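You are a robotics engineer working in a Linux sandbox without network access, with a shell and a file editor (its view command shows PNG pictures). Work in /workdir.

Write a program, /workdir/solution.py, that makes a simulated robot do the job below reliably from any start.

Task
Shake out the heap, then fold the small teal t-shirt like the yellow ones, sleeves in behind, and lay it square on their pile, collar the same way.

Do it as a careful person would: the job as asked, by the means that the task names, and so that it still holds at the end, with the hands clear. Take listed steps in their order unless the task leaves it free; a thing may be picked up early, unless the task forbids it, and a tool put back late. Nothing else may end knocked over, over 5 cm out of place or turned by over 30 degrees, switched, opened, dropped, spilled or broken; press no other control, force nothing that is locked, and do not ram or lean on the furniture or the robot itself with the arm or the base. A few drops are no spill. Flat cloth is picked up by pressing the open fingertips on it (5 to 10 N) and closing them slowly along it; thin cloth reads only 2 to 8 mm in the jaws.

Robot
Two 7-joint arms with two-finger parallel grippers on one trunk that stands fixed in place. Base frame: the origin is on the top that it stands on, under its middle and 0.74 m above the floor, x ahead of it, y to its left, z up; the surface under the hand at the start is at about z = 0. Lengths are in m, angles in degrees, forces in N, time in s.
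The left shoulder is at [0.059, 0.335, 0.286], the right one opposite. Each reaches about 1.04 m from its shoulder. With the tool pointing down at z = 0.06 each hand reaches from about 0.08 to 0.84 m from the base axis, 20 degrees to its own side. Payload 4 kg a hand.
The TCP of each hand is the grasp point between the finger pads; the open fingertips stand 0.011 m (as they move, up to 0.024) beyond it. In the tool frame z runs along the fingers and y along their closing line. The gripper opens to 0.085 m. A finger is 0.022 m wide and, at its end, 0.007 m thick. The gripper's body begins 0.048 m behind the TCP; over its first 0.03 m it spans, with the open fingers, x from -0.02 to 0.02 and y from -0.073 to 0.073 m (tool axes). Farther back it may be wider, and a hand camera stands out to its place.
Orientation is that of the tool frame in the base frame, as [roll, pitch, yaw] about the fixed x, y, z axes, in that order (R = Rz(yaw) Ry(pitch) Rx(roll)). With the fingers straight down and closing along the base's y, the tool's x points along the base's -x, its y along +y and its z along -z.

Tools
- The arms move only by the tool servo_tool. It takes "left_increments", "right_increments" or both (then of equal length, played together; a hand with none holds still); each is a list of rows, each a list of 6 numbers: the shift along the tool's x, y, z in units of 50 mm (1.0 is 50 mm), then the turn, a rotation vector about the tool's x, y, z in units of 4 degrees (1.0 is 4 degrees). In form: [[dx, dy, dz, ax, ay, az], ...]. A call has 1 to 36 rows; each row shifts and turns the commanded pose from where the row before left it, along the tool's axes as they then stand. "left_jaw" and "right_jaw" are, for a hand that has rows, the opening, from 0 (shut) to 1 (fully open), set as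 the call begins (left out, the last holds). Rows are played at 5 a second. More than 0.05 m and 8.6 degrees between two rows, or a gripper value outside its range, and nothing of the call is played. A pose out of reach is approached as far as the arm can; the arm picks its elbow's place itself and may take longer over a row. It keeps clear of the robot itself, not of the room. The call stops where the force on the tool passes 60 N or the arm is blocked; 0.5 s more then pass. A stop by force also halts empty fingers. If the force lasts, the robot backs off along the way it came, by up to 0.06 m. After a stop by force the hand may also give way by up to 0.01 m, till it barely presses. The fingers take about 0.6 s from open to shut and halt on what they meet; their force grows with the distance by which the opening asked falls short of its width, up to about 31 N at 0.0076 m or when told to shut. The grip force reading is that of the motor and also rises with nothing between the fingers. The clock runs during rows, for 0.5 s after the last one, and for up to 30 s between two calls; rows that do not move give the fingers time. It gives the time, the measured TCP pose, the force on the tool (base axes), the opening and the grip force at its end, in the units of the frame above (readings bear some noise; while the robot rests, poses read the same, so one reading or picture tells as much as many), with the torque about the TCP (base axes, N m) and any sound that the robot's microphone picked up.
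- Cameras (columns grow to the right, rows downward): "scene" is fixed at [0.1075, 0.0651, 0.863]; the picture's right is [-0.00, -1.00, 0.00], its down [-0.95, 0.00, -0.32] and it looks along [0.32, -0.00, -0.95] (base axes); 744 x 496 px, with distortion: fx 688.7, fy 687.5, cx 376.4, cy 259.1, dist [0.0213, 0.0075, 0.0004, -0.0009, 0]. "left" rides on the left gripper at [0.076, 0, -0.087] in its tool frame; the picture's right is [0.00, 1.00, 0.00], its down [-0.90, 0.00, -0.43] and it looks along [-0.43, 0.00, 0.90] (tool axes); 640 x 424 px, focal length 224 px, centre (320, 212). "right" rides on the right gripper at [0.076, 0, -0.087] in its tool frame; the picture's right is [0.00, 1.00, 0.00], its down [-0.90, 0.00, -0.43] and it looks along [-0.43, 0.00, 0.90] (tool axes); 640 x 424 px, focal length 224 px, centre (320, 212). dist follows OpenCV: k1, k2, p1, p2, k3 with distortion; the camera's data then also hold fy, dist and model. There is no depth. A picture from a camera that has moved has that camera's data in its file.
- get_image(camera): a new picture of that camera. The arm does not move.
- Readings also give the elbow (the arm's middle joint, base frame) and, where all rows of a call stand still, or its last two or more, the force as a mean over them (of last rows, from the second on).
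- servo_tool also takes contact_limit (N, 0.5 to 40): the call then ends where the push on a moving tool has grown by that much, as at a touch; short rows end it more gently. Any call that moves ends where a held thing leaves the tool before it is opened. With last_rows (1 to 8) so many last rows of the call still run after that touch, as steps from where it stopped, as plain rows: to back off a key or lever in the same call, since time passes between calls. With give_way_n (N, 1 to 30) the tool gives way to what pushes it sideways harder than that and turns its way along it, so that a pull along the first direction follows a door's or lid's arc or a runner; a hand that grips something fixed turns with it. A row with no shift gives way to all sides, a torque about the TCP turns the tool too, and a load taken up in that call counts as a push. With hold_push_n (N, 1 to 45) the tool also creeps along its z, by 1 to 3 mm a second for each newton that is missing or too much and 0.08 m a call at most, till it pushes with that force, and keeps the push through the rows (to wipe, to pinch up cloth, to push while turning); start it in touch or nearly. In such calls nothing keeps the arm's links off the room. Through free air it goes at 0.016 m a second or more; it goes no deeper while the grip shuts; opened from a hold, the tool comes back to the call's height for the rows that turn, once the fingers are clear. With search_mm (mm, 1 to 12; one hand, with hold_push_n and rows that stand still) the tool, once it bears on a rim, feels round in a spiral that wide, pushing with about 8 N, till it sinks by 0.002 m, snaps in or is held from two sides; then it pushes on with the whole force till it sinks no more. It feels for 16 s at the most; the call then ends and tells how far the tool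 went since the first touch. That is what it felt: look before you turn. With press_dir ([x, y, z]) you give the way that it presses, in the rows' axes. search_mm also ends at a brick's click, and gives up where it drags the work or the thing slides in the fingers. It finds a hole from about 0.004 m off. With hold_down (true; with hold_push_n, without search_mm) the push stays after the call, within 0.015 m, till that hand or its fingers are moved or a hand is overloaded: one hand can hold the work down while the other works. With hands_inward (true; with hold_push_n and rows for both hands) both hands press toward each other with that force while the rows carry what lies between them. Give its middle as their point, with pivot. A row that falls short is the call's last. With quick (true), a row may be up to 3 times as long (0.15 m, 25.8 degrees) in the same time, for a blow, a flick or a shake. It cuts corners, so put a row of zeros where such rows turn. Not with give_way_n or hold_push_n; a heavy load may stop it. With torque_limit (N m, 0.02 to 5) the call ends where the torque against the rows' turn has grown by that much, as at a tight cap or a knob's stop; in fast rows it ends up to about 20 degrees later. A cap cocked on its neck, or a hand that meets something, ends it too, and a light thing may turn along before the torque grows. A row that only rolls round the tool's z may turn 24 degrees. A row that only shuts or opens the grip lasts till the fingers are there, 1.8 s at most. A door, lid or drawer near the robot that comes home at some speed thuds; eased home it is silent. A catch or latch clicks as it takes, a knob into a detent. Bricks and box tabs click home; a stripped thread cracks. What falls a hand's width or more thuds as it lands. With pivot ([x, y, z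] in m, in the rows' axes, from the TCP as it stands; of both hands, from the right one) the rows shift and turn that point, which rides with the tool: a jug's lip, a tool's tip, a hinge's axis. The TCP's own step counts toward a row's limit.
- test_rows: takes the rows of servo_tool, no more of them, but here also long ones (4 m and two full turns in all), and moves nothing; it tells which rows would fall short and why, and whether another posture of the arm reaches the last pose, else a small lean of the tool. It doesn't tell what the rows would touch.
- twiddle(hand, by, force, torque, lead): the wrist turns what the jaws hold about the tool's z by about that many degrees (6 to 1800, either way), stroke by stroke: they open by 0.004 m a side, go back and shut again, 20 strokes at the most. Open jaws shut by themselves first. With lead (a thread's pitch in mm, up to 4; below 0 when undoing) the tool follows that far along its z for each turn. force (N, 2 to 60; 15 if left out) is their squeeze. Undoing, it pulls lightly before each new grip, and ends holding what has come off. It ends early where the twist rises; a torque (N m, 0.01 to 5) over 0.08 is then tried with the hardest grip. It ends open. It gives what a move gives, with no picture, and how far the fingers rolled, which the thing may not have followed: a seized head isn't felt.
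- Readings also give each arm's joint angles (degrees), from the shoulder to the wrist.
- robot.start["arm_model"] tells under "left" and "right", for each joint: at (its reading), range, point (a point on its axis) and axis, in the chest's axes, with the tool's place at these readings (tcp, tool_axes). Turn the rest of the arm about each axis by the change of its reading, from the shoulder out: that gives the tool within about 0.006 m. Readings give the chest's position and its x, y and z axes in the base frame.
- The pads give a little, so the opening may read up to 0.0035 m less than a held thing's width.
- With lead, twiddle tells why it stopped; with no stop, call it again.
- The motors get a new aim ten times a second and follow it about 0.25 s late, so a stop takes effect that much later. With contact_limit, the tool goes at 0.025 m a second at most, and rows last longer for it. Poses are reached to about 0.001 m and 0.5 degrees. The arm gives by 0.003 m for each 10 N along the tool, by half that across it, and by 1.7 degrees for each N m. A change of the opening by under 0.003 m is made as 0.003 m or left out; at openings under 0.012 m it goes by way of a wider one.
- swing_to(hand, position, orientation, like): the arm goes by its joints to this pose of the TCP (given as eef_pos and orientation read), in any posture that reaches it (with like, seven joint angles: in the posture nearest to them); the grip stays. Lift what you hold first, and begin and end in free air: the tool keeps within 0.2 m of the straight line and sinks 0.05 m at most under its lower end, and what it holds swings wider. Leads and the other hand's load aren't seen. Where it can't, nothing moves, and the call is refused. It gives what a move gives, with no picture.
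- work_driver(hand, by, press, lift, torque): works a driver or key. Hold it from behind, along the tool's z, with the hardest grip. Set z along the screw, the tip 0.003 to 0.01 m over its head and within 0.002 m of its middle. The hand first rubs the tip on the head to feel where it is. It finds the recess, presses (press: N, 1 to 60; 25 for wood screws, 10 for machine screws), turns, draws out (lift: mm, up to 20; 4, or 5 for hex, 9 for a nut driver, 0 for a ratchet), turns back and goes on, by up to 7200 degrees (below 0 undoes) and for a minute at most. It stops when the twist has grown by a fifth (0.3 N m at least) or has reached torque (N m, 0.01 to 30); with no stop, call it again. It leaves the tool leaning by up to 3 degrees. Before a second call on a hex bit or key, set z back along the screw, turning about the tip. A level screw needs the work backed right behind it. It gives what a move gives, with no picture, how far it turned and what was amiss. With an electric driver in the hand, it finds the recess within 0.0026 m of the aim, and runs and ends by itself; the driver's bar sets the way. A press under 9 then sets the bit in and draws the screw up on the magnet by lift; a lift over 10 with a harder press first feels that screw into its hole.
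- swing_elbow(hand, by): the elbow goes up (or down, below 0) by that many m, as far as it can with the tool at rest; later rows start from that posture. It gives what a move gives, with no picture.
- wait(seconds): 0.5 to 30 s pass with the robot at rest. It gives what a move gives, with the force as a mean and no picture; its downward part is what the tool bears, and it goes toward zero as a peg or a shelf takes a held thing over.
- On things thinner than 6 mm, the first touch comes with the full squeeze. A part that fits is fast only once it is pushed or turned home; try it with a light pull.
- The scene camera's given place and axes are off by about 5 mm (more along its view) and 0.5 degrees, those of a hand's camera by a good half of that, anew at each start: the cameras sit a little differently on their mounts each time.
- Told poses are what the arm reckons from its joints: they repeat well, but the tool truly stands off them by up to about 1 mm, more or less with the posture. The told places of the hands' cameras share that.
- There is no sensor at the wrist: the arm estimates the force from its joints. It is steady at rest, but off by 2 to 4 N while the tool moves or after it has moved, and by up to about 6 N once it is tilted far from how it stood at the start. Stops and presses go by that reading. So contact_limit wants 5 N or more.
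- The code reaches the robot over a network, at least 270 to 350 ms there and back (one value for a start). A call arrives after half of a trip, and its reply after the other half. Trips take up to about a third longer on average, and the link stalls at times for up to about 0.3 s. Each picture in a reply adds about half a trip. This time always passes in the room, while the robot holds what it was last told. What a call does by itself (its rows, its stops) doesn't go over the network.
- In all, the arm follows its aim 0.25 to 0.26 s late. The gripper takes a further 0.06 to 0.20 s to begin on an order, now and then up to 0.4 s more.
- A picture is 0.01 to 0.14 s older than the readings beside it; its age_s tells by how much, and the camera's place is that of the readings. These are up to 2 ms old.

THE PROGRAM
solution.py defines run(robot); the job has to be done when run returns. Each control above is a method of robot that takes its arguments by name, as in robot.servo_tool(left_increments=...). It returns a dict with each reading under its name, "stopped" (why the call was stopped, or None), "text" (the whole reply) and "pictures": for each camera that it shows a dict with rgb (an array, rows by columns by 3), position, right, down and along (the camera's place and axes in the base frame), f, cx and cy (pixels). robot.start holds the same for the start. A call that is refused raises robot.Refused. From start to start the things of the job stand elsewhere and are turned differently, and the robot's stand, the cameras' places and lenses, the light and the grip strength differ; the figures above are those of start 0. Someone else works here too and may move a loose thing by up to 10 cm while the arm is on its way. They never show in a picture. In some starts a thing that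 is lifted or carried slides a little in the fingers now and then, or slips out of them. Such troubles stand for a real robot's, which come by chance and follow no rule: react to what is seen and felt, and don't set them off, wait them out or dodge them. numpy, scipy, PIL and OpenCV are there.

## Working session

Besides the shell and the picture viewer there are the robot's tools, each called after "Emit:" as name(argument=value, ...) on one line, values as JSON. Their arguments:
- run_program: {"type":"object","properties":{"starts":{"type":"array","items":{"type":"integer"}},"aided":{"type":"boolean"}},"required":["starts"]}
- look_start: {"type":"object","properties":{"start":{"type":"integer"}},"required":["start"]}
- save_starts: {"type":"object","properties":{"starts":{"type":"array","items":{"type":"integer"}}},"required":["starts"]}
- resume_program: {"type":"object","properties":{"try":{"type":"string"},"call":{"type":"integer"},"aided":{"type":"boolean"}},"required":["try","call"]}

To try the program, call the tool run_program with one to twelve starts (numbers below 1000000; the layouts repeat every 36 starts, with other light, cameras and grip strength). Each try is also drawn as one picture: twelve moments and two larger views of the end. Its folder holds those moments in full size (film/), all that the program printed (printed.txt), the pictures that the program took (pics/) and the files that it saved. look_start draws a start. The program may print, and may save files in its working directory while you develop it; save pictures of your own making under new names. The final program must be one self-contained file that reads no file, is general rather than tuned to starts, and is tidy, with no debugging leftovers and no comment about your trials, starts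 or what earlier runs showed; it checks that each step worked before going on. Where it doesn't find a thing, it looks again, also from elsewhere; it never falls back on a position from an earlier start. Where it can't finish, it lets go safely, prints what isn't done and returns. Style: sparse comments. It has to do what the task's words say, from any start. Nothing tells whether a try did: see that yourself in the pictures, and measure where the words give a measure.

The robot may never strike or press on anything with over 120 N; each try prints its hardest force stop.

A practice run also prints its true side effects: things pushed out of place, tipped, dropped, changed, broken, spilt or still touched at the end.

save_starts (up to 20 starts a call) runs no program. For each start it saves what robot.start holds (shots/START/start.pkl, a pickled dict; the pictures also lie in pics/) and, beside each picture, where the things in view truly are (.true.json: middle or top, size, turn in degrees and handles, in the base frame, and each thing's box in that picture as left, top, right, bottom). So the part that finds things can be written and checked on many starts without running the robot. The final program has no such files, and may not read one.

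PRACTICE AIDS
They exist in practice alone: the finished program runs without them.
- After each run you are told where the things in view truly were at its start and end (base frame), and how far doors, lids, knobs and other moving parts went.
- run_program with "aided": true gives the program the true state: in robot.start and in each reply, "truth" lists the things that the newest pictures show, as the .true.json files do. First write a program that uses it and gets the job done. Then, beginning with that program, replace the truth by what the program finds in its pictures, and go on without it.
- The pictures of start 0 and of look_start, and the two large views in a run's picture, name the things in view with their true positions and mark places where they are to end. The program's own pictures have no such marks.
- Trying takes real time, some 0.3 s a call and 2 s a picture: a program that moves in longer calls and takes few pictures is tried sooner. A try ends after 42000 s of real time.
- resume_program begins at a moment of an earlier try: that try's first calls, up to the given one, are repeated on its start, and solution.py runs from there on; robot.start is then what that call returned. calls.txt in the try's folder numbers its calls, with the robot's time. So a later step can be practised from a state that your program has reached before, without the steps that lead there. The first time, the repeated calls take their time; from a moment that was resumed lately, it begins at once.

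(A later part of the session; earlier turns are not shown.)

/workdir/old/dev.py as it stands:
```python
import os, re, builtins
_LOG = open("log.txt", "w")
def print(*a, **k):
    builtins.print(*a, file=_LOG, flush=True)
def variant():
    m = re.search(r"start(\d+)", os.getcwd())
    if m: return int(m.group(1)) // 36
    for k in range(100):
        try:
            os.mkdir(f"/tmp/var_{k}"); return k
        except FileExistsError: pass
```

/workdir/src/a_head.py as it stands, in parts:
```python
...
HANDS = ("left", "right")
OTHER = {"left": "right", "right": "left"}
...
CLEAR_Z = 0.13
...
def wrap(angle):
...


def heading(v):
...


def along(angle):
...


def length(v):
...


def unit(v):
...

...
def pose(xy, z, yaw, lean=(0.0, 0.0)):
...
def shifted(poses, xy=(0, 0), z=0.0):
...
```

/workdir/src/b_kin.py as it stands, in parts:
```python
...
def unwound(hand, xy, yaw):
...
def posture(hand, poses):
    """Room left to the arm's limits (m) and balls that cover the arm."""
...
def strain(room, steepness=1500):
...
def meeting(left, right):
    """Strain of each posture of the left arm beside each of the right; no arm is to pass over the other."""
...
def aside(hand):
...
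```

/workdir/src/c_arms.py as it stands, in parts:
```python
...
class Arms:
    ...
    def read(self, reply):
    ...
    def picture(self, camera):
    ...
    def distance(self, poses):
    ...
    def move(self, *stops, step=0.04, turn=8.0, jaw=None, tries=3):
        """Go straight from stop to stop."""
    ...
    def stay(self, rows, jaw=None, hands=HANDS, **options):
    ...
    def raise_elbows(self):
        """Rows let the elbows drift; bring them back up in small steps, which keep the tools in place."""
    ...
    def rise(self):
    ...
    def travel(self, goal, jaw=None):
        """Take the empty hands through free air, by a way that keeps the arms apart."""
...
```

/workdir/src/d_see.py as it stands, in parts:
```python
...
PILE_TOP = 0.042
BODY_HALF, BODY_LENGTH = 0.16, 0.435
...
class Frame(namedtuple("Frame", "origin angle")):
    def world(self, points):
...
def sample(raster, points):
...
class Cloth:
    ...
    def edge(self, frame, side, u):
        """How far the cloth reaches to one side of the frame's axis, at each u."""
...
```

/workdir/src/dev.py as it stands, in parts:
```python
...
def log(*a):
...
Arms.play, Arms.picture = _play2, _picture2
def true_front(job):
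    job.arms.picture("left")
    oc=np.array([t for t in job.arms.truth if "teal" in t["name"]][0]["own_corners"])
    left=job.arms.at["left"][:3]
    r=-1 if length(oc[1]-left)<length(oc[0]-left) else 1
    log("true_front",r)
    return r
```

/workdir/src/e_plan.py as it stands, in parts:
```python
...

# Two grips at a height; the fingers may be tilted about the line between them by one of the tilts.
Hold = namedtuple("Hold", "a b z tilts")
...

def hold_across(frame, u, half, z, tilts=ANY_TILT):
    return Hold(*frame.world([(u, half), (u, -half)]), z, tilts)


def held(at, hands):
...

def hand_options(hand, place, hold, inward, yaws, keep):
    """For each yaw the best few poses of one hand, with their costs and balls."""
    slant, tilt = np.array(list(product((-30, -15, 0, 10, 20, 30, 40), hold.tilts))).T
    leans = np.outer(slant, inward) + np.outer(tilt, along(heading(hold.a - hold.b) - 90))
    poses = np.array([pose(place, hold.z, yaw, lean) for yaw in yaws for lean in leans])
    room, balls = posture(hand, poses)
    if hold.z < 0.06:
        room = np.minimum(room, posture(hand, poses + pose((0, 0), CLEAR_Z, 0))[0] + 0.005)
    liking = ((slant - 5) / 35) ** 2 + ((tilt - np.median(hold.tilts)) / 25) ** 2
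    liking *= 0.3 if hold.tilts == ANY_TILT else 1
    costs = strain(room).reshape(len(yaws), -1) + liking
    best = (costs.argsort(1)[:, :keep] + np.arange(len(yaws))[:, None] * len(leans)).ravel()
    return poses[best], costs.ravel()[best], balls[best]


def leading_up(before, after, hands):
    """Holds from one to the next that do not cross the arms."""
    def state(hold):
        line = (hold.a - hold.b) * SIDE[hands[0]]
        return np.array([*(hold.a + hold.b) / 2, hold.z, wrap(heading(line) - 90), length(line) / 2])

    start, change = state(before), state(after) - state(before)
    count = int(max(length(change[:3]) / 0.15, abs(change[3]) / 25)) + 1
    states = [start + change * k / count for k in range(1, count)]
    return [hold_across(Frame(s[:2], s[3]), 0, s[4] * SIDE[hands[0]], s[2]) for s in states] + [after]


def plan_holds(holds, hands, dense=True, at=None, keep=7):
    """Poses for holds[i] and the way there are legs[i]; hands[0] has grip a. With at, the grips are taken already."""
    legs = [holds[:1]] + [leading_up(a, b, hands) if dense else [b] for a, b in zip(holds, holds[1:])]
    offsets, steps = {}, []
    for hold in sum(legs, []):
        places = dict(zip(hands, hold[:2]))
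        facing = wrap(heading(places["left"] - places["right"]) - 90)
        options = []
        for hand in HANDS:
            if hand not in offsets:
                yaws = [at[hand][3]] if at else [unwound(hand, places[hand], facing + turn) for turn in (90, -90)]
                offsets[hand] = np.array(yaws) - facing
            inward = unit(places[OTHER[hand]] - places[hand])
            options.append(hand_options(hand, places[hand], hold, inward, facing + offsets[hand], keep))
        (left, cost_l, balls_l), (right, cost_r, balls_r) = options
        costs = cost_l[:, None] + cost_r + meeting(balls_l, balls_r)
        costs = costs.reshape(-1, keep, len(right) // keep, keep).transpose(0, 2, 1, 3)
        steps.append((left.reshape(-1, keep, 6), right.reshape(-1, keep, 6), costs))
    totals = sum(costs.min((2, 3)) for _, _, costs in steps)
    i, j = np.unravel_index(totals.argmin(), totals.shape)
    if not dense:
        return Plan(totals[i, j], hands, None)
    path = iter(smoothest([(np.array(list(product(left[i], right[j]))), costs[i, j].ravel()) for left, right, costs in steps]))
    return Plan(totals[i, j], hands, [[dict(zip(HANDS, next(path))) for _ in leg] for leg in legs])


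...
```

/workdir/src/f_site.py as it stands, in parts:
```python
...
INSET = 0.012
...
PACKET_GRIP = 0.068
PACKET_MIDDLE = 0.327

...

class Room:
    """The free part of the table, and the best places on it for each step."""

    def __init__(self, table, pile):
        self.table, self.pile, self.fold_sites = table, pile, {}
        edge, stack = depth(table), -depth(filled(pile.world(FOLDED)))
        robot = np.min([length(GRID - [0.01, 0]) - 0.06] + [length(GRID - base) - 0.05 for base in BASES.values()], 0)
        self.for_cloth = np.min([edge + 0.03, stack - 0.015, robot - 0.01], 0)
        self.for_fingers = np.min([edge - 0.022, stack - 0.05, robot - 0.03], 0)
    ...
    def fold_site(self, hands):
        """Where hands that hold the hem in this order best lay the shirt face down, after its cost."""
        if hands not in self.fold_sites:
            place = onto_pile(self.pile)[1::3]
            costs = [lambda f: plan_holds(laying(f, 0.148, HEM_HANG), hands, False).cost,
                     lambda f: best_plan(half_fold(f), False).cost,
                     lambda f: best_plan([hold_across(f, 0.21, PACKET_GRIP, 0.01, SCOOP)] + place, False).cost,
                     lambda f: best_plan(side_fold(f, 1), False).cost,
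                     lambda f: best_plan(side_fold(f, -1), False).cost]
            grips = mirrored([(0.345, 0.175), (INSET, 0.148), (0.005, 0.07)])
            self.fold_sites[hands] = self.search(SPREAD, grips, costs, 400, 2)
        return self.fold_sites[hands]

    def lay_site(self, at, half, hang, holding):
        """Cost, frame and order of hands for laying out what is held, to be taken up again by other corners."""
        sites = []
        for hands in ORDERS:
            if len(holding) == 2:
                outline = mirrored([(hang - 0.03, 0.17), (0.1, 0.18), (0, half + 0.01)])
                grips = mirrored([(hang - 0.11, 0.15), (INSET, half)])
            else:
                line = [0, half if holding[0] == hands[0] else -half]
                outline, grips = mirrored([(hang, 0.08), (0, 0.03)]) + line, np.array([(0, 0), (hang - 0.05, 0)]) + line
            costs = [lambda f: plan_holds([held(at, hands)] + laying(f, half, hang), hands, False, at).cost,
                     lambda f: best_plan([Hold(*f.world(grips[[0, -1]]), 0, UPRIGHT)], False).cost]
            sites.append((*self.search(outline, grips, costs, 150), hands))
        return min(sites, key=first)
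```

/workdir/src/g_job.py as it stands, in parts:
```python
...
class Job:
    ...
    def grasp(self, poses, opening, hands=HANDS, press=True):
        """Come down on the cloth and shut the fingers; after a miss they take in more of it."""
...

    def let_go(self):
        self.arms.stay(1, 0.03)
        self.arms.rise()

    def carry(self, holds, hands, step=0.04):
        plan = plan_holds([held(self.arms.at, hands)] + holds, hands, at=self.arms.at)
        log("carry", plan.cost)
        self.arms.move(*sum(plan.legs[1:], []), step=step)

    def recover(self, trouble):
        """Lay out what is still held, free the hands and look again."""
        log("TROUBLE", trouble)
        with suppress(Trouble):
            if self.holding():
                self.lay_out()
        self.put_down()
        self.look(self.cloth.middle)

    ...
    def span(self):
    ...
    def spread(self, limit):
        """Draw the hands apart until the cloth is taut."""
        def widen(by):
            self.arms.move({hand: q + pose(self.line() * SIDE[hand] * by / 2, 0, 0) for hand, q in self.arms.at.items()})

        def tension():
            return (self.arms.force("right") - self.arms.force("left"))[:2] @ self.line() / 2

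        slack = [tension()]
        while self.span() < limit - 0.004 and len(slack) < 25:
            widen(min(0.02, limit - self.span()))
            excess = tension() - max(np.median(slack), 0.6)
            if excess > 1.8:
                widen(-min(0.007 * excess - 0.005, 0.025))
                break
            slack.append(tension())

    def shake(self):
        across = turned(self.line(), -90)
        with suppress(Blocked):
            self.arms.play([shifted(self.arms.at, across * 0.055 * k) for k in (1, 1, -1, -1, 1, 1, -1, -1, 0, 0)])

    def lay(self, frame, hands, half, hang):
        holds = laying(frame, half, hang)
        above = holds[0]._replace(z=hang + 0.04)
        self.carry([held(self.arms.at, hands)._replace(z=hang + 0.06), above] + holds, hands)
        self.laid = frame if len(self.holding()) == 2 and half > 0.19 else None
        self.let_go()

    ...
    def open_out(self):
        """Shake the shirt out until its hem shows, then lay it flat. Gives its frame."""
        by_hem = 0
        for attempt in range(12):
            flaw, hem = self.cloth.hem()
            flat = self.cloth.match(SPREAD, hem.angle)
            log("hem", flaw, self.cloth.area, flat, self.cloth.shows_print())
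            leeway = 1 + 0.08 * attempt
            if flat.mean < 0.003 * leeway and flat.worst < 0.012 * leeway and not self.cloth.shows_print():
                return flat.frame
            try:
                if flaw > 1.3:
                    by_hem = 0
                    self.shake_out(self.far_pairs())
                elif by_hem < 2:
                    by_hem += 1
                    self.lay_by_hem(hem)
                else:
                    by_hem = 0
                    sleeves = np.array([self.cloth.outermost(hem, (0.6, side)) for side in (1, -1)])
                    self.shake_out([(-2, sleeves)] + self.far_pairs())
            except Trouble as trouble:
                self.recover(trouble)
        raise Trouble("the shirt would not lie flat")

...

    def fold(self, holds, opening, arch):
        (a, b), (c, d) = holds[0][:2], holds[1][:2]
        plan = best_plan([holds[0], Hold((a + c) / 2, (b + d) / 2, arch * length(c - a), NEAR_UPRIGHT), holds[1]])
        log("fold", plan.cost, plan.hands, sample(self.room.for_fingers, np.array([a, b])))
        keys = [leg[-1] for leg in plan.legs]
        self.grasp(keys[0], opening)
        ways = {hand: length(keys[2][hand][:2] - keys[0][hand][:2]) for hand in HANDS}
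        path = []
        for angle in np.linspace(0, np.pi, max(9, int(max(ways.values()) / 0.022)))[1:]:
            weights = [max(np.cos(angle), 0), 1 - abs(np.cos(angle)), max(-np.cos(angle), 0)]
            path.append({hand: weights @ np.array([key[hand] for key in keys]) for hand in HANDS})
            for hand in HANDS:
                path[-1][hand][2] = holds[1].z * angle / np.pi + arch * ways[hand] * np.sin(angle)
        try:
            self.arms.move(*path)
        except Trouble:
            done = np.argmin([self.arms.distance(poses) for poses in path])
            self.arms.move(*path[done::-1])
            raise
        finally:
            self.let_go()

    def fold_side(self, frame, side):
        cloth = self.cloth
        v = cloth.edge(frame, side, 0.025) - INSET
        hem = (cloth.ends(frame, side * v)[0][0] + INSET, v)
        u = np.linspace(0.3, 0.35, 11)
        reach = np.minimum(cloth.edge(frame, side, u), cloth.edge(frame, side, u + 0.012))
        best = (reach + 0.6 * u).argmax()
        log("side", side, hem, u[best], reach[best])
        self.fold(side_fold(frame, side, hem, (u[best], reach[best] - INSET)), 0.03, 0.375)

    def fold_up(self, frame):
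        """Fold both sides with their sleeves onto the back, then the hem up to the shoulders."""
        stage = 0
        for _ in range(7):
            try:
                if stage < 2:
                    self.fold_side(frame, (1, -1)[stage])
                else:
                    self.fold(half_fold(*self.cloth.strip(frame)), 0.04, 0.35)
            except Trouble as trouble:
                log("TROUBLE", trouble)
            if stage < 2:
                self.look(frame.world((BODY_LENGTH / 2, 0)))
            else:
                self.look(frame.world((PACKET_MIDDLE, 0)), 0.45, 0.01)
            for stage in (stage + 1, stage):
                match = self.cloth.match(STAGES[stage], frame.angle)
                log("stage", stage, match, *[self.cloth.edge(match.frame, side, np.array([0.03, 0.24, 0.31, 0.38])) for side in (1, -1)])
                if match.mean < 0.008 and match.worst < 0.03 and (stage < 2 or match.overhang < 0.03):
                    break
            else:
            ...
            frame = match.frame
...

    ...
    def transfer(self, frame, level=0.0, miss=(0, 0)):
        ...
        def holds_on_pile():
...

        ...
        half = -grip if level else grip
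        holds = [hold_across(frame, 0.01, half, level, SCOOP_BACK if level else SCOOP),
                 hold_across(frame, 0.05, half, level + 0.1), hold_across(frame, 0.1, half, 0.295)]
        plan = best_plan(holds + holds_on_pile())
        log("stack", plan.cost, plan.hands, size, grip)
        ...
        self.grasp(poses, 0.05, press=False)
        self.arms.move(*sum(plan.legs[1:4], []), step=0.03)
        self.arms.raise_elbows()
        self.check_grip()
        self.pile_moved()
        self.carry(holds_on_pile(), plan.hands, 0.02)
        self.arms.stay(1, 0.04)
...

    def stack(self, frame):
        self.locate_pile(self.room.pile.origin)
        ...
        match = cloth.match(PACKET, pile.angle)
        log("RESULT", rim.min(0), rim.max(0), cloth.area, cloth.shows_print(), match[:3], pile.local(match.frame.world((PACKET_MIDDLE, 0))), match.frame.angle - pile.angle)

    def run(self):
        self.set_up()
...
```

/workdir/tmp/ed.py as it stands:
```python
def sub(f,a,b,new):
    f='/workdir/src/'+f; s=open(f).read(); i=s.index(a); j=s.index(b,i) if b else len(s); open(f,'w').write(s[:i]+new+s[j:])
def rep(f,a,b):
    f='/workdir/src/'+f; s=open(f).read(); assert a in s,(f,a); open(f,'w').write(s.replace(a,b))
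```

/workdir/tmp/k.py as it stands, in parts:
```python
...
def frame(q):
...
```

```bash
cd /workdir && cp -r src old/src_018 && python - <<'E'
exec(open('tmp/ed.py').read())
f='e_plan.py'
sub(f,'# Two grips at','def hold_across','''# Two grips at a height; the fingers may be tilted about the line between them, best by the first of the tilts.
Hold = namedtuple("Hold", "a b z tilts")
Plan = namedtuple("Plan", "cost hands legs")
UPRIGHT, ANY_TILT = np.array([0]), np.array([0, 18, -18, 36, -36, 52, -52, 68, -68])
SCOOP, TRAILING = np.array([18, 10, 26]), np.array([20, 32, 8, -4, -16, -28])
SLANTS = np.array([-30, -15, 0, 10, 20, 30, 40])
ORDERS = (HANDS, HANDS[::-1])


''')
rep(f,'''(u, -half)]), z, tilts)''','''(u, -half)]), z, tilts * np.sign(half))''')
sub(f,'def hand_options','def leading_up','''def hand_options(hand, place, hold, inward, yaws):
    """For each yaw and each slant towards the other hand, the two best poses, with their costs and balls."""
    yaw, slant, tilt = (x.ravel() for x in np.meshgrid(yaws, SLANTS, hold.tilts, indexing="ij"))
    leans = np.outer(slant, inward) + np.outer(tilt, along(heading(hold.a - hold.b) - 90))
    poses = np.c_[np.tile([*place, hold.z], (len(yaw), 1)), yaw, leans]
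    room, balls = posture(hand, poses)
    liking = ((slant - 5) / 35) ** 2 + ((tilt - hold.tilts[0]) / 25) ** 2
    if hold.z < 0.06:
        room = np.minimum(room, posture(hand, poses + pose((0, 0), CLEAR_Z, 0))[0] + 0.005)
    else:
        liking *= 0.3
    costs = (strain(room) + liking).reshape(-1, len(hold.tilts))
    best = (costs.argsort(1)[:, :2] + np.arange(len(costs))[:, None] * len(hold.tilts)).reshape(len(yaws), -1)
    return np.c_[poses, slant][best], costs.ravel()[best], balls[best.ravel()]


''')
sub(f,'def plan_holds',None,'''def plan_holds(holds, hands, dense=True, at=None, firm=0.015):
    """Poses for holds[i] and the way there are legs[i]; hands[0] has grip a. With at, the grips are taken already.

    A change of slant wrings the cloth; firm is its cost for each degree.
    """
    legs = [holds[:1]] + [leading_up(a, b, hands) if dense else [b] for a, b in zip(holds, holds[1:])]
    offsets, steps = {}, []
    for hold in sum(legs, []):
        places = dict(zip(hands, hold[:2]))
        facing = wrap(heading(places["left"] - places["right"]) - 90)
        options = []
        for hand in HANDS:
            if not steps:
                yaws = [at[hand][3]] if at else [unwound(hand, places[hand], facing + turn) for turn in (90, -90)]
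                offsets[hand] = np.array(yaws) - facing
            inward = unit(places[OTHER[hand]] - places[hand])
            if at and not steps:
                options.append((np.array([[[*at[hand], at[hand][4:] @ inward]]]), np.zeros((1, 1)), posture(hand, at[hand])[1]))
            else:
                options.append(hand_options(hand, places[hand], hold, inward, facing + offsets[hand]))
        (left, cost_l, balls_l), (right, cost_r, balls_r) = options
        costs = meeting(balls_l, balls_r).reshape(cost_l.shape + cost_r.shape) + np.add.outer(cost_l, cost_r)
        steps.append((left, right, costs.transpose(0, 2, 1, 3)))
    bounds = sum(costs.min((2, 3)) for _, _, costs in steps)
    best = (np.inf, [])
    for (i, j), bound in sorted(np.ndenumerate(bounds), key=lambda item: item[1]):
        if bound < best[0]:
            chain = [(left[i], right[j], costs[i, j]) for left, right, costs in steps]
            best = min(best, smoothest(chain, firm, 1 / 40 ** 2 if dense else 0), key=first)
    path = iter(best[1])
    return Plan(best[0], hands, [[next(path) for _ in leg] for leg in legs])


def smoothest(steps, firm, calm):
    """Pick a pose for each hand from each step, so that the costs and the changes of lean stay small."""
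    def changes(before, after):
        change = before[:, None, 4:] - after[:, 4:]
        return calm * (change[..., :2] ** 2).sum(2) + firm * np.abs(change[..., 2])

    totals, links = [steps[0][2]], []
    for before, (left, right, costs) in zip(steps, steps[1:]):
        links.append((changes(before[0], left), changes(before[1], right)))
        total = (totals[-1][:, None] + links[-1][0][:, :, None]).min(0)
        totals.append((total[:, :, None] + links[-1][1]).min(1) + costs)
    picks = [np.unravel_index(totals[-1].argmin(), totals[-1].shape)]
    for total, (left, right) in zip(totals[-2::-1], links[::-1]):
        i, j = picks[-1]
        picks.append(np.unravel_index((total + np.add.outer(left[:, i], right[:, j])).argmin(), total.shape))
    return totals[-1].min(), [{"left": left[i, :6], "right": right[j, :6]} for (left, right, _), (i, j) in zip(steps, picks[::-1])]


def best_plan(holds, dense=True, **options):
    return min((plan_holds(holds, hands, dense, **options) for hands in ORDERS), key=first)


''')
f='f_site.py'
sub(f,'PACKET_MIDDLE = ','class Room','''PACKET_MIDDLE = 0.325
PACKET_FIRM = 0.12


def arched(start, end, arch):
    return [start, Hold((start.a + end.a) / 2, (start.b + end.b) / 2, arch * length(end.a - start.a), ANY_TILT[:3]), end]


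def side_fold(frame, side, hem=(INSET, 0.148), sleeve=(0.345, 0.18), slack=0.0):
    """The grips are mirrored outside the wanted crease, as each pinch draws the shirt outward, less its slack."""
    grips = np.array([hem, sleeve])
    mirrors = np.array([0.093, 0.107 - slack]) - 0.004 * side
    ends = np.c_[grips[:, 0], 2 * mirrors - grips[:, 1]]
    return arched(Hold(*frame.world(grips * [1, side]), 0, UPRIGHT),
                  Hold(*frame.world(ends * [1, side]), 0.014, TRAILING * side), 0.375)


def half_fold(frame, half=0.083, total=BODY_LENGTH):
    return arched(hold_across(frame, INSET, half - 0.015, 0, UPRIGHT),
                  hold_across(frame, 2 * total - 0.5, half - 0.015, 0.02, -TRAILING), 0.35)


def onto_pile(pile, half=PACKET_GRIP, size=0.22):
    """The packet hangs from its fold, brushes the pile's collar end and is drawn out over the pile."""
    end = 0.021 - size / 2
    return [hold_across(pile, end + 0.22, -half, 0.295), hold_across(pile, end + 0.235, -half, 0.225),
            hold_across(pile, end + 0.185, -half, 0.205), hold_across(pile, end + 0.045, -half, PILE_TOP + 0.03, TRAILING),
            hold_across(pile, end, -half, PILE_TOP + 0.016, TRAILING)]


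def laying(frame, half, hang):
    """Draw hanging cloth out on the table, so that its held edge ends at the frame's origin."""
    return [hold_across(frame, hang + 0.05, half, hang), hold_across(frame, hang / 2 + 0.025, half, hang / 2),
            hold_across(frame, 0.02, half, 0.015, TRAILING)]


''')
rep(f,'0.01, SCOOP)] + place, False).cost','0.01, SCOOP)] + place, False, firm=PACKET_FIRM).cost')
rep(f,'''            costs = [lambda f: plan_holds([held(at, hands)] + laying(f, half, hang), hands, False, at).cost,
                     lambda f: best_plan([Hold(*f.world(grips[[0, -1]]), 0, UPRIGHT)], False).cost]''','''            costs = [lambda f: best_plan([Hold(*f.world(grips[[0, -1]]), 0, UPRIGHT)]).cost,
                     lambda f: plan_holds([held(at, hands)] + laying(f, half, hang), hands, False, at).cost / 2,
                     lambda f: plan_holds([held(at, hands)] + laying(f, half, hang), hands, True, at).cost / 2]''')
f='g_job.py'
sub(f,'    def let_go','    def recover','''    def let_go(self, onward=None, opening=0.03):
        """Open the fingers; drawn away onward, they lay the pinched edge down flat."""
        self.arms.stay(1, opening if onward is None else 0.6 * opening)
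        if onward is not None:
            with suppress(Blocked):
                at = self.arms.at
                self.arms.move(shifted(at, onward * 0.018, 0.012), shifted(at, onward * 0.03, 0.04), step=0.012, jaw=opening)
        self.arms.rise()

    def carry(self, holds, hands, step=0.04, **options):
        plan = plan_holds([held(self.arms.at, hands)] + holds, hands, at=self.arms.at, **options)
        log("carry", plan.cost)
        self.arms.move(*sum(plan.legs[1:], []), step=step)

''')
sub(f,'        slack = [tension()]','    def shake(','''        readings, taut = [tension()], False
        while self.span() < limit - 0.004 and len(readings) < 30:
            widen(min(0.008 if taut else 0.02, limit - self.span()))
            excess = tension() - max(np.median(readings), 0.6)
            if excess > (1.8 if taut else 3.2):
                widen(-min(0.007 * excess - 0.005, 0.025))
                break
            taut = excess > 1.5
            readings.append(tension())

''')
rep(f,'''half > 0.19 else None
        self.let_go()''','''half > 0.19 else None
        self.let_go(-along(frame.angle))''')
rep(f,'flat.mean < 0.003 * leeway and flat.worst < 0.012 * leeway','flat.mean < 0.0035 * leeway and flat.worst < 0.014 * leeway')
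sub(f,'    def fold(self','    def fold_side','''    def fold(self, holds, opening):
        plan = best_plan(holds)
        log("fold", plan.cost, plan.hands, sample(self.room.for_fingers, np.array(holds[0][:2])))
        keys = [leg[-1] for leg in plan.legs]
        self.grasp(keys[0], opening)
        ways = {hand: length(keys[2][hand][:2] - keys[0][hand][:2]) for hand in HANDS}
        arch, path = holds[1].z / ways[plan.hands[0]], []
        for angle in np.linspace(0, np.pi, max(9, int(max(ways.values()) / 0.022)))[1:]:
            weights = [max(np.cos(angle), 0), 1 - abs(np.cos(angle)), max(-np.cos(angle), 0)]
            path.append({hand: weights @ np.array([key[hand] for key in keys]) for hand in HANDS})
            for hand in HANDS:
                path[-1][hand][2] = holds[2].z * angle / np.pi + arch * ways[hand] * np.sin(angle)
        try:
            self.arms.move(*path)
        except Trouble:
            with suppress(Trouble):
                self.arms.move(*path[np.argmin([self.arms.distance(poses) for poses in path])::-1])
            self.let_go(unit(holds[0].a - holds[2].a))
            raise
        self.let_go(unit(holds[2].a - holds[0].a))

''')
rep(f,'''        log("side", side, hem, u[best], reach[best])
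        self.fold(side_fold(frame, side, hem, (u[best], reach[best] - INSET)), 0.03, 0.375)''','''        slack = 0.12 * (reach[best] - 0.2) + 0.7 * np.clip(BODY_HALF - cloth.edge(frame, side, 0.23), 0, 0.01)
        log("side", side, hem, u[best], reach[best], slack)
        self.fold(side_fold(frame, side, hem, (u[best], reach[best] - INSET), slack), 0.03)''')
rep(f,'0.04, 0.35)','0.04)')
rep(f,'SCOOP_BACK if level else SCOOP','SCOOP')
rep(f,'best_plan(holds + holds_on_pile())','best_plan(holds + holds_on_pile(), firm=PACKET_FIRM)')
sub(f,'        self.carry(holds_on_pile()','    def stack','''        self.carry(holds_on_pile(), plan.hands, 0.02, firm=PACKET_FIRM)
        self.let_go(-along(self.room.pile.angle), 0.04)

''')
rep(f,'''match.frame.angle - pile.angle)
''','''match.frame.angle - pile.angle)
        log(side_views(self))
''')
rep(f,'step=0.03)\n        self.arms.raise_elbows()\n','step=0.04)\n        self.arms.raise_elbows()\n')
sub('dev.py','def true_front',None,'''def side_views(job):
    pile=job.room.pile; opts=[]
    for h,d,fl,r in product(HANDS,(90,-90,70,-70,110,-110),(90,-90),(.2,.16)):
        a=pile.angle+d; xy=pile.origin-along(a)*r-along(a+fl)*.076
        q=pose(xy,.05,unwound(h,xy,a+fl),along(a)*62)
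        opts.append((strain(posture(h,[q,q+pose((0,0),.13,0)])[0]).sum()+abs(abs(d)-90)/10+(.2-r)*10,h,q))
    c,h,q=min(opts,key=first)
    with suppress(Trouble):
        job.arms.travel({h:q+pose((0,0),.13,0),OTHER[h]:aside(OTHER[h])}); job.arms.raise_elbows(); job.arms.move({h:q}); job.arms.picture(h); job.arms.rise()
        return "SIDEVIEW"
''')
E
sh build.sh dev; (python tmp/t7.py 7 1 15 27 5 > tmp/o1 &  python tmp/t7.py 21 32 33 35 29 > tmp/o2; wait); cat tmp/o1 tmp/o2
```

```text
 7  13.2 (0.31 -0.04  -80) crowd  1.3  3  6  1  0  1 |  20.6 (0.31 -0.05  -80) crowd  1.1 10  6  1  0  1 82s
 1  15.6 (0.55 -0.09  103) crowd  0.8  3  3  7  1  1 |  12.5 (0.54 -0.05  118) crowd  0.6  1  1  7  1  2 127s
15   9.8 (0.30 -0.18   49) crowd  1.5  1  1  4  1  1 |  14.1 (0.50  0.07 -120) crowd  3.4  1  1  7  1  1 131s
27  15.8 (0.26 -0.21   63) crowd  1.1  1  1 10  2  1 |  15.1 (0.44  0.13 -114) crowd  0.9  1  2 10  1  1 160s
 5  16.4 (0.16 -0.26   49) crowd  2.4  2  2  1  5  3 |  25.4 (0.15 -0.26   48) crowd  2.1 10  3  1  5  4 68s
21  17.2 (0.55 -0.05  112) crowd  0.7  5  2  6  1  2 |  13.2 (0.54 -0.03  118) crowd  1.1  2  1  6  1  2 139s
32  19.6 (0.16  0.00  -45) crowd  4.3  5  5  3  1  2 |  59.0 (0.46 -0.20  148) crowd 21.6  1  6 28  2  1 61s
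33  13.0 (0.26 -0.01  -71) crowd  1.0  3  4  2  0  2 |  16.4 (0.41  0.04 -112) crowd  2.4  5  2  1  2  3 87s
35   6.1 (0.31 -0.26   61) crowd  0.2  1  1  1  2  1 |   5.4 (0.52  0.06 -116) crowd  0.0  1  1  1  1  1 145s
29  16.3 (0.39  0.12  -95) crowd  2.2  3  2  5  1  3 |  13.8 (0.40  0.13 -110) crowd  2.0  1  2  5  1  2 133s
```

```bash
cd /workdir && ls -la . src tmp && cat build.sh && wc -l src/*
```

```text
.:
total 108
drwxr-xr-x 10 agent agent  4096 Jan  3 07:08 .
drwxr-xr-x 22 root  root   4096 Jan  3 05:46 ..
drwxr-xr-x  2 agent agent  4096 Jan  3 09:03 __pycache__
-rw-r--r--  1 agent agent   114 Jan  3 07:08 build.sh
drwxr-xr-x  4 agent agent  4096 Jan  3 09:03 old
drwxr-xr-x  2 agent agent  4096 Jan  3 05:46 pics
drwxr-xr-x 61 agent agent  4096 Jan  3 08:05 runs
drwxr-xr-x 38 agent agent  4096 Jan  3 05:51 shots
-rw-r--r--  1 agent agent 61655 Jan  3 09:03 solution.py
drwxr-xr-x  2 agent agent  4096 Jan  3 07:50 src
drwxr-xr-x  3 agent agent  4096 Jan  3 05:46 start0
drwxr-xr-x  2 agent agent  4096 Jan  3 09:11 tmp

src:
total 92
drwxr-xr-x  2 agent agent  4096 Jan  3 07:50 .
drwxr-xr-x 10 agent agent  4096 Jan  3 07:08 ..
-rw-r--r--  1 agent agent  1714 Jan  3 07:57 a_head.py
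-rw-r--r--  1 agent agent  6483 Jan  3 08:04 b_kin.py
-rw-r--r--  1 agent agent  6394 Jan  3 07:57 c_arms.py
-rw-r--r--  1 agent agent 14030 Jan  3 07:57 d_see.py
-rw-r--r--  1 agent agent  2246 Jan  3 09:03 dev.py
-rw-r--r--  1 agent agent  5319 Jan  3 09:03 e_plan.py
-rw-r--r--  1 agent agent  6129 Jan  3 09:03 f_site.py
-rw-r--r--  1 agent agent 19340 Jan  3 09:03 g_job.py
-rw-r--r--  1 agent agent   628 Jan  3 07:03 x_survey.py
-rw-r--r--  1 agent agent  1469 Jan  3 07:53 x_t.py

tmp:
total 11484
drwxr-xr-x  2 agent agent    4096 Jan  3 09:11 .
drwxr-xr-x 10 agent agent    4096 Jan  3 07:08 ..
-rw-r--r--  1 agent agent  104358 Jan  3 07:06 K.pkl
-rw-r--r--  1 agent agent  279166 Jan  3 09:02 a.jpg
-rw-r--r--  1 agent agent     294 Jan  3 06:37 a.py
-rw-r--r--  1 agent agent  175000 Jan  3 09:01 b.jpg
-rw-r--r--  1 agent agent     507 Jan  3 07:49 brief.py
-rw-r--r--  1 agent agent     259 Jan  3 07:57 ed.py
-rw-r--r--  1 agent agent    1884 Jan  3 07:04 geo.py
-rw-r--r--  1 agent agent     740 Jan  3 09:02 hang.py
-rw-r--r--  1 agent agent    9371 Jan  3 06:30 k.py
-rw-r--r--  1 agent agent     397 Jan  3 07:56 lib.py
-rw-r--r--  1 agent agent    1249 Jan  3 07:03 log.txt
-rw-r--r--  1 agent agent 1314662 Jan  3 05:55 m0.jpg
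-rw-r--r--  1 agent agent  901878 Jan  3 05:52 m1.jpg
-rw-r--r--  1 agent agent  873897 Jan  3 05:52 m2.jpg
-rw-r--r--  1 agent agent    1070 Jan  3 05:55 m2.py
-rw-r--r--  1 agent agent     712 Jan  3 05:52 mont.py
-rw-r--r--  1 agent agent     348 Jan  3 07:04 o.py
-rw-r--r--  1 agent agent     548 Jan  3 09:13 o1
-rw-r--r--  1 agent agent     548 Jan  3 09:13 o2
-rw-r--r--  1 agent agent    1165 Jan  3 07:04 p.py
-rw-r--r--  1 agent agent    1181 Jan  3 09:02 pl.py
-rw-r--r--  1 agent agent     936 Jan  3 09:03 reg.py
-rw-r--r--  1 agent agent  272257 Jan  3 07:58 room0.pkl
-rw-r--r--  1 agent agent  272257 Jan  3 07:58 room1.pkl
-rw-r--r--  1 agent agent  272257 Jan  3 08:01 room10.pkl
-rw-r--r--  1 agent agent  272257 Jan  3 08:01 room11.pkl
-rw-r--r--  1 agent agent  272257 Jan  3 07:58 room12.pkl
-rw-r--r--  1 agent agent  272257 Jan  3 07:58 room13.pkl
-rw-r--r--  1 agent agent  272257 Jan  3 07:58 room14.pkl
-rw-r--r--  1 agent agent  272257 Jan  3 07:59 room15.pkl
-rw-r--r--  1 agent agent  272257 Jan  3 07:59 room16.pkl
-rw-r--r--  1 agent agent  272257 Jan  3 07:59 room17.pkl
-rw-r--r--  1 agent agent  272257 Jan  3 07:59 room18.pkl
-rw-r--r--  1 agent agent  272257 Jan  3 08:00 room19.pkl
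-rw-r--r--  1 agent agent  272257 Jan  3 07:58 room2.pkl
-rw-r--r--  1 agent agent  272257 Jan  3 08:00 room20.pkl
-rw-r--r--  1 agent agent  272257 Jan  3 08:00 room21.pkl
-rw-r--r--  1 agent agent  272257 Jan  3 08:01 room22.pkl
-rw-r--r--  1 agent agent  272257 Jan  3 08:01 room23.pkl
-rw-r--r--  1 agent agent  272257 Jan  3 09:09 room27.pkl
-rw-r--r--  1 agent agent  272257 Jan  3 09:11 room29.pkl
-rw-r--r--  1 agent agent  272257 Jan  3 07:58 room3.pkl
-rw-r--r--  1 agent agent  272257 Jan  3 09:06 room32.pkl
-rw-r--r--  1 agent agent  272257 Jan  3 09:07 room33.pkl
-rw-r--r--  1 agent agent  272257 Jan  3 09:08 room35.pkl
-rw-r--r--  1 agent agent  272257 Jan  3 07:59 room4.pkl
-rw-r--r--  1 agent agent  272257 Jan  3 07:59 room5.pkl
-rw-r--r--  1 agent agent  272257 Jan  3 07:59 room6.pkl
-rw-r--r--  1 agent agent  272257 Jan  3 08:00 room7.pkl
-rw-r--r--  1 agent agent  272257 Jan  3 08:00 room8.pkl
-rw-r--r--  1 agent agent  272257 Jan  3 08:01 room9.pkl
-rw-r--r--  1 agent agent     932 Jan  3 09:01 rows.py
-rw-r--r--  1 agent agent    2258 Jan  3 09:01 st.py
-rw-r--r--  1 agent agent    1251 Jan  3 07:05 t1.py
-rw-r--r--  1 agent agent     822 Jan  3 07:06 t2.py
-rw-r--r--  1 agent agent    1098 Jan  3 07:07 t3.py
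-rw-r--r--  1 agent agent    1139 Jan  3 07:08 t4.py
-rw-r--r--  1 agent agent     990 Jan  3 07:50 t5.py
-rw-r--r--  1 agent agent     449 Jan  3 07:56 t6.py
-rw-r--r--  1 agent agent    1298 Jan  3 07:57 t7.py
-rw-r--r--  1 agent agent     727 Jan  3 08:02 t8.py
-rw-r--r--  1 agent agent     988 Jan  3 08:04 t9.py
-rw-r--r--  1 agent agent     563 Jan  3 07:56 tens.py
-rw-r--r--  1 agent agent     649 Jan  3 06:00 tile.py
-rw-r--r--  1 agent agent     754 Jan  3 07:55 top.py
cat src/[a-w]_*.py > solution.py
[ "$1" = dev ] && cat src/dev.py >> solution.py
python -m py_compile solution.py
   69 src/a_head.py
  129 src/b_kin.py
  129 src/c_arms.py
  290 src/d_see.py
   34 src/dev.py
  102 src/e_plan.py
  115 src/f_site.py
  414 src/g_job.py
   12 src/x_survey.py
   30 src/x_t.py
 1324 total
```

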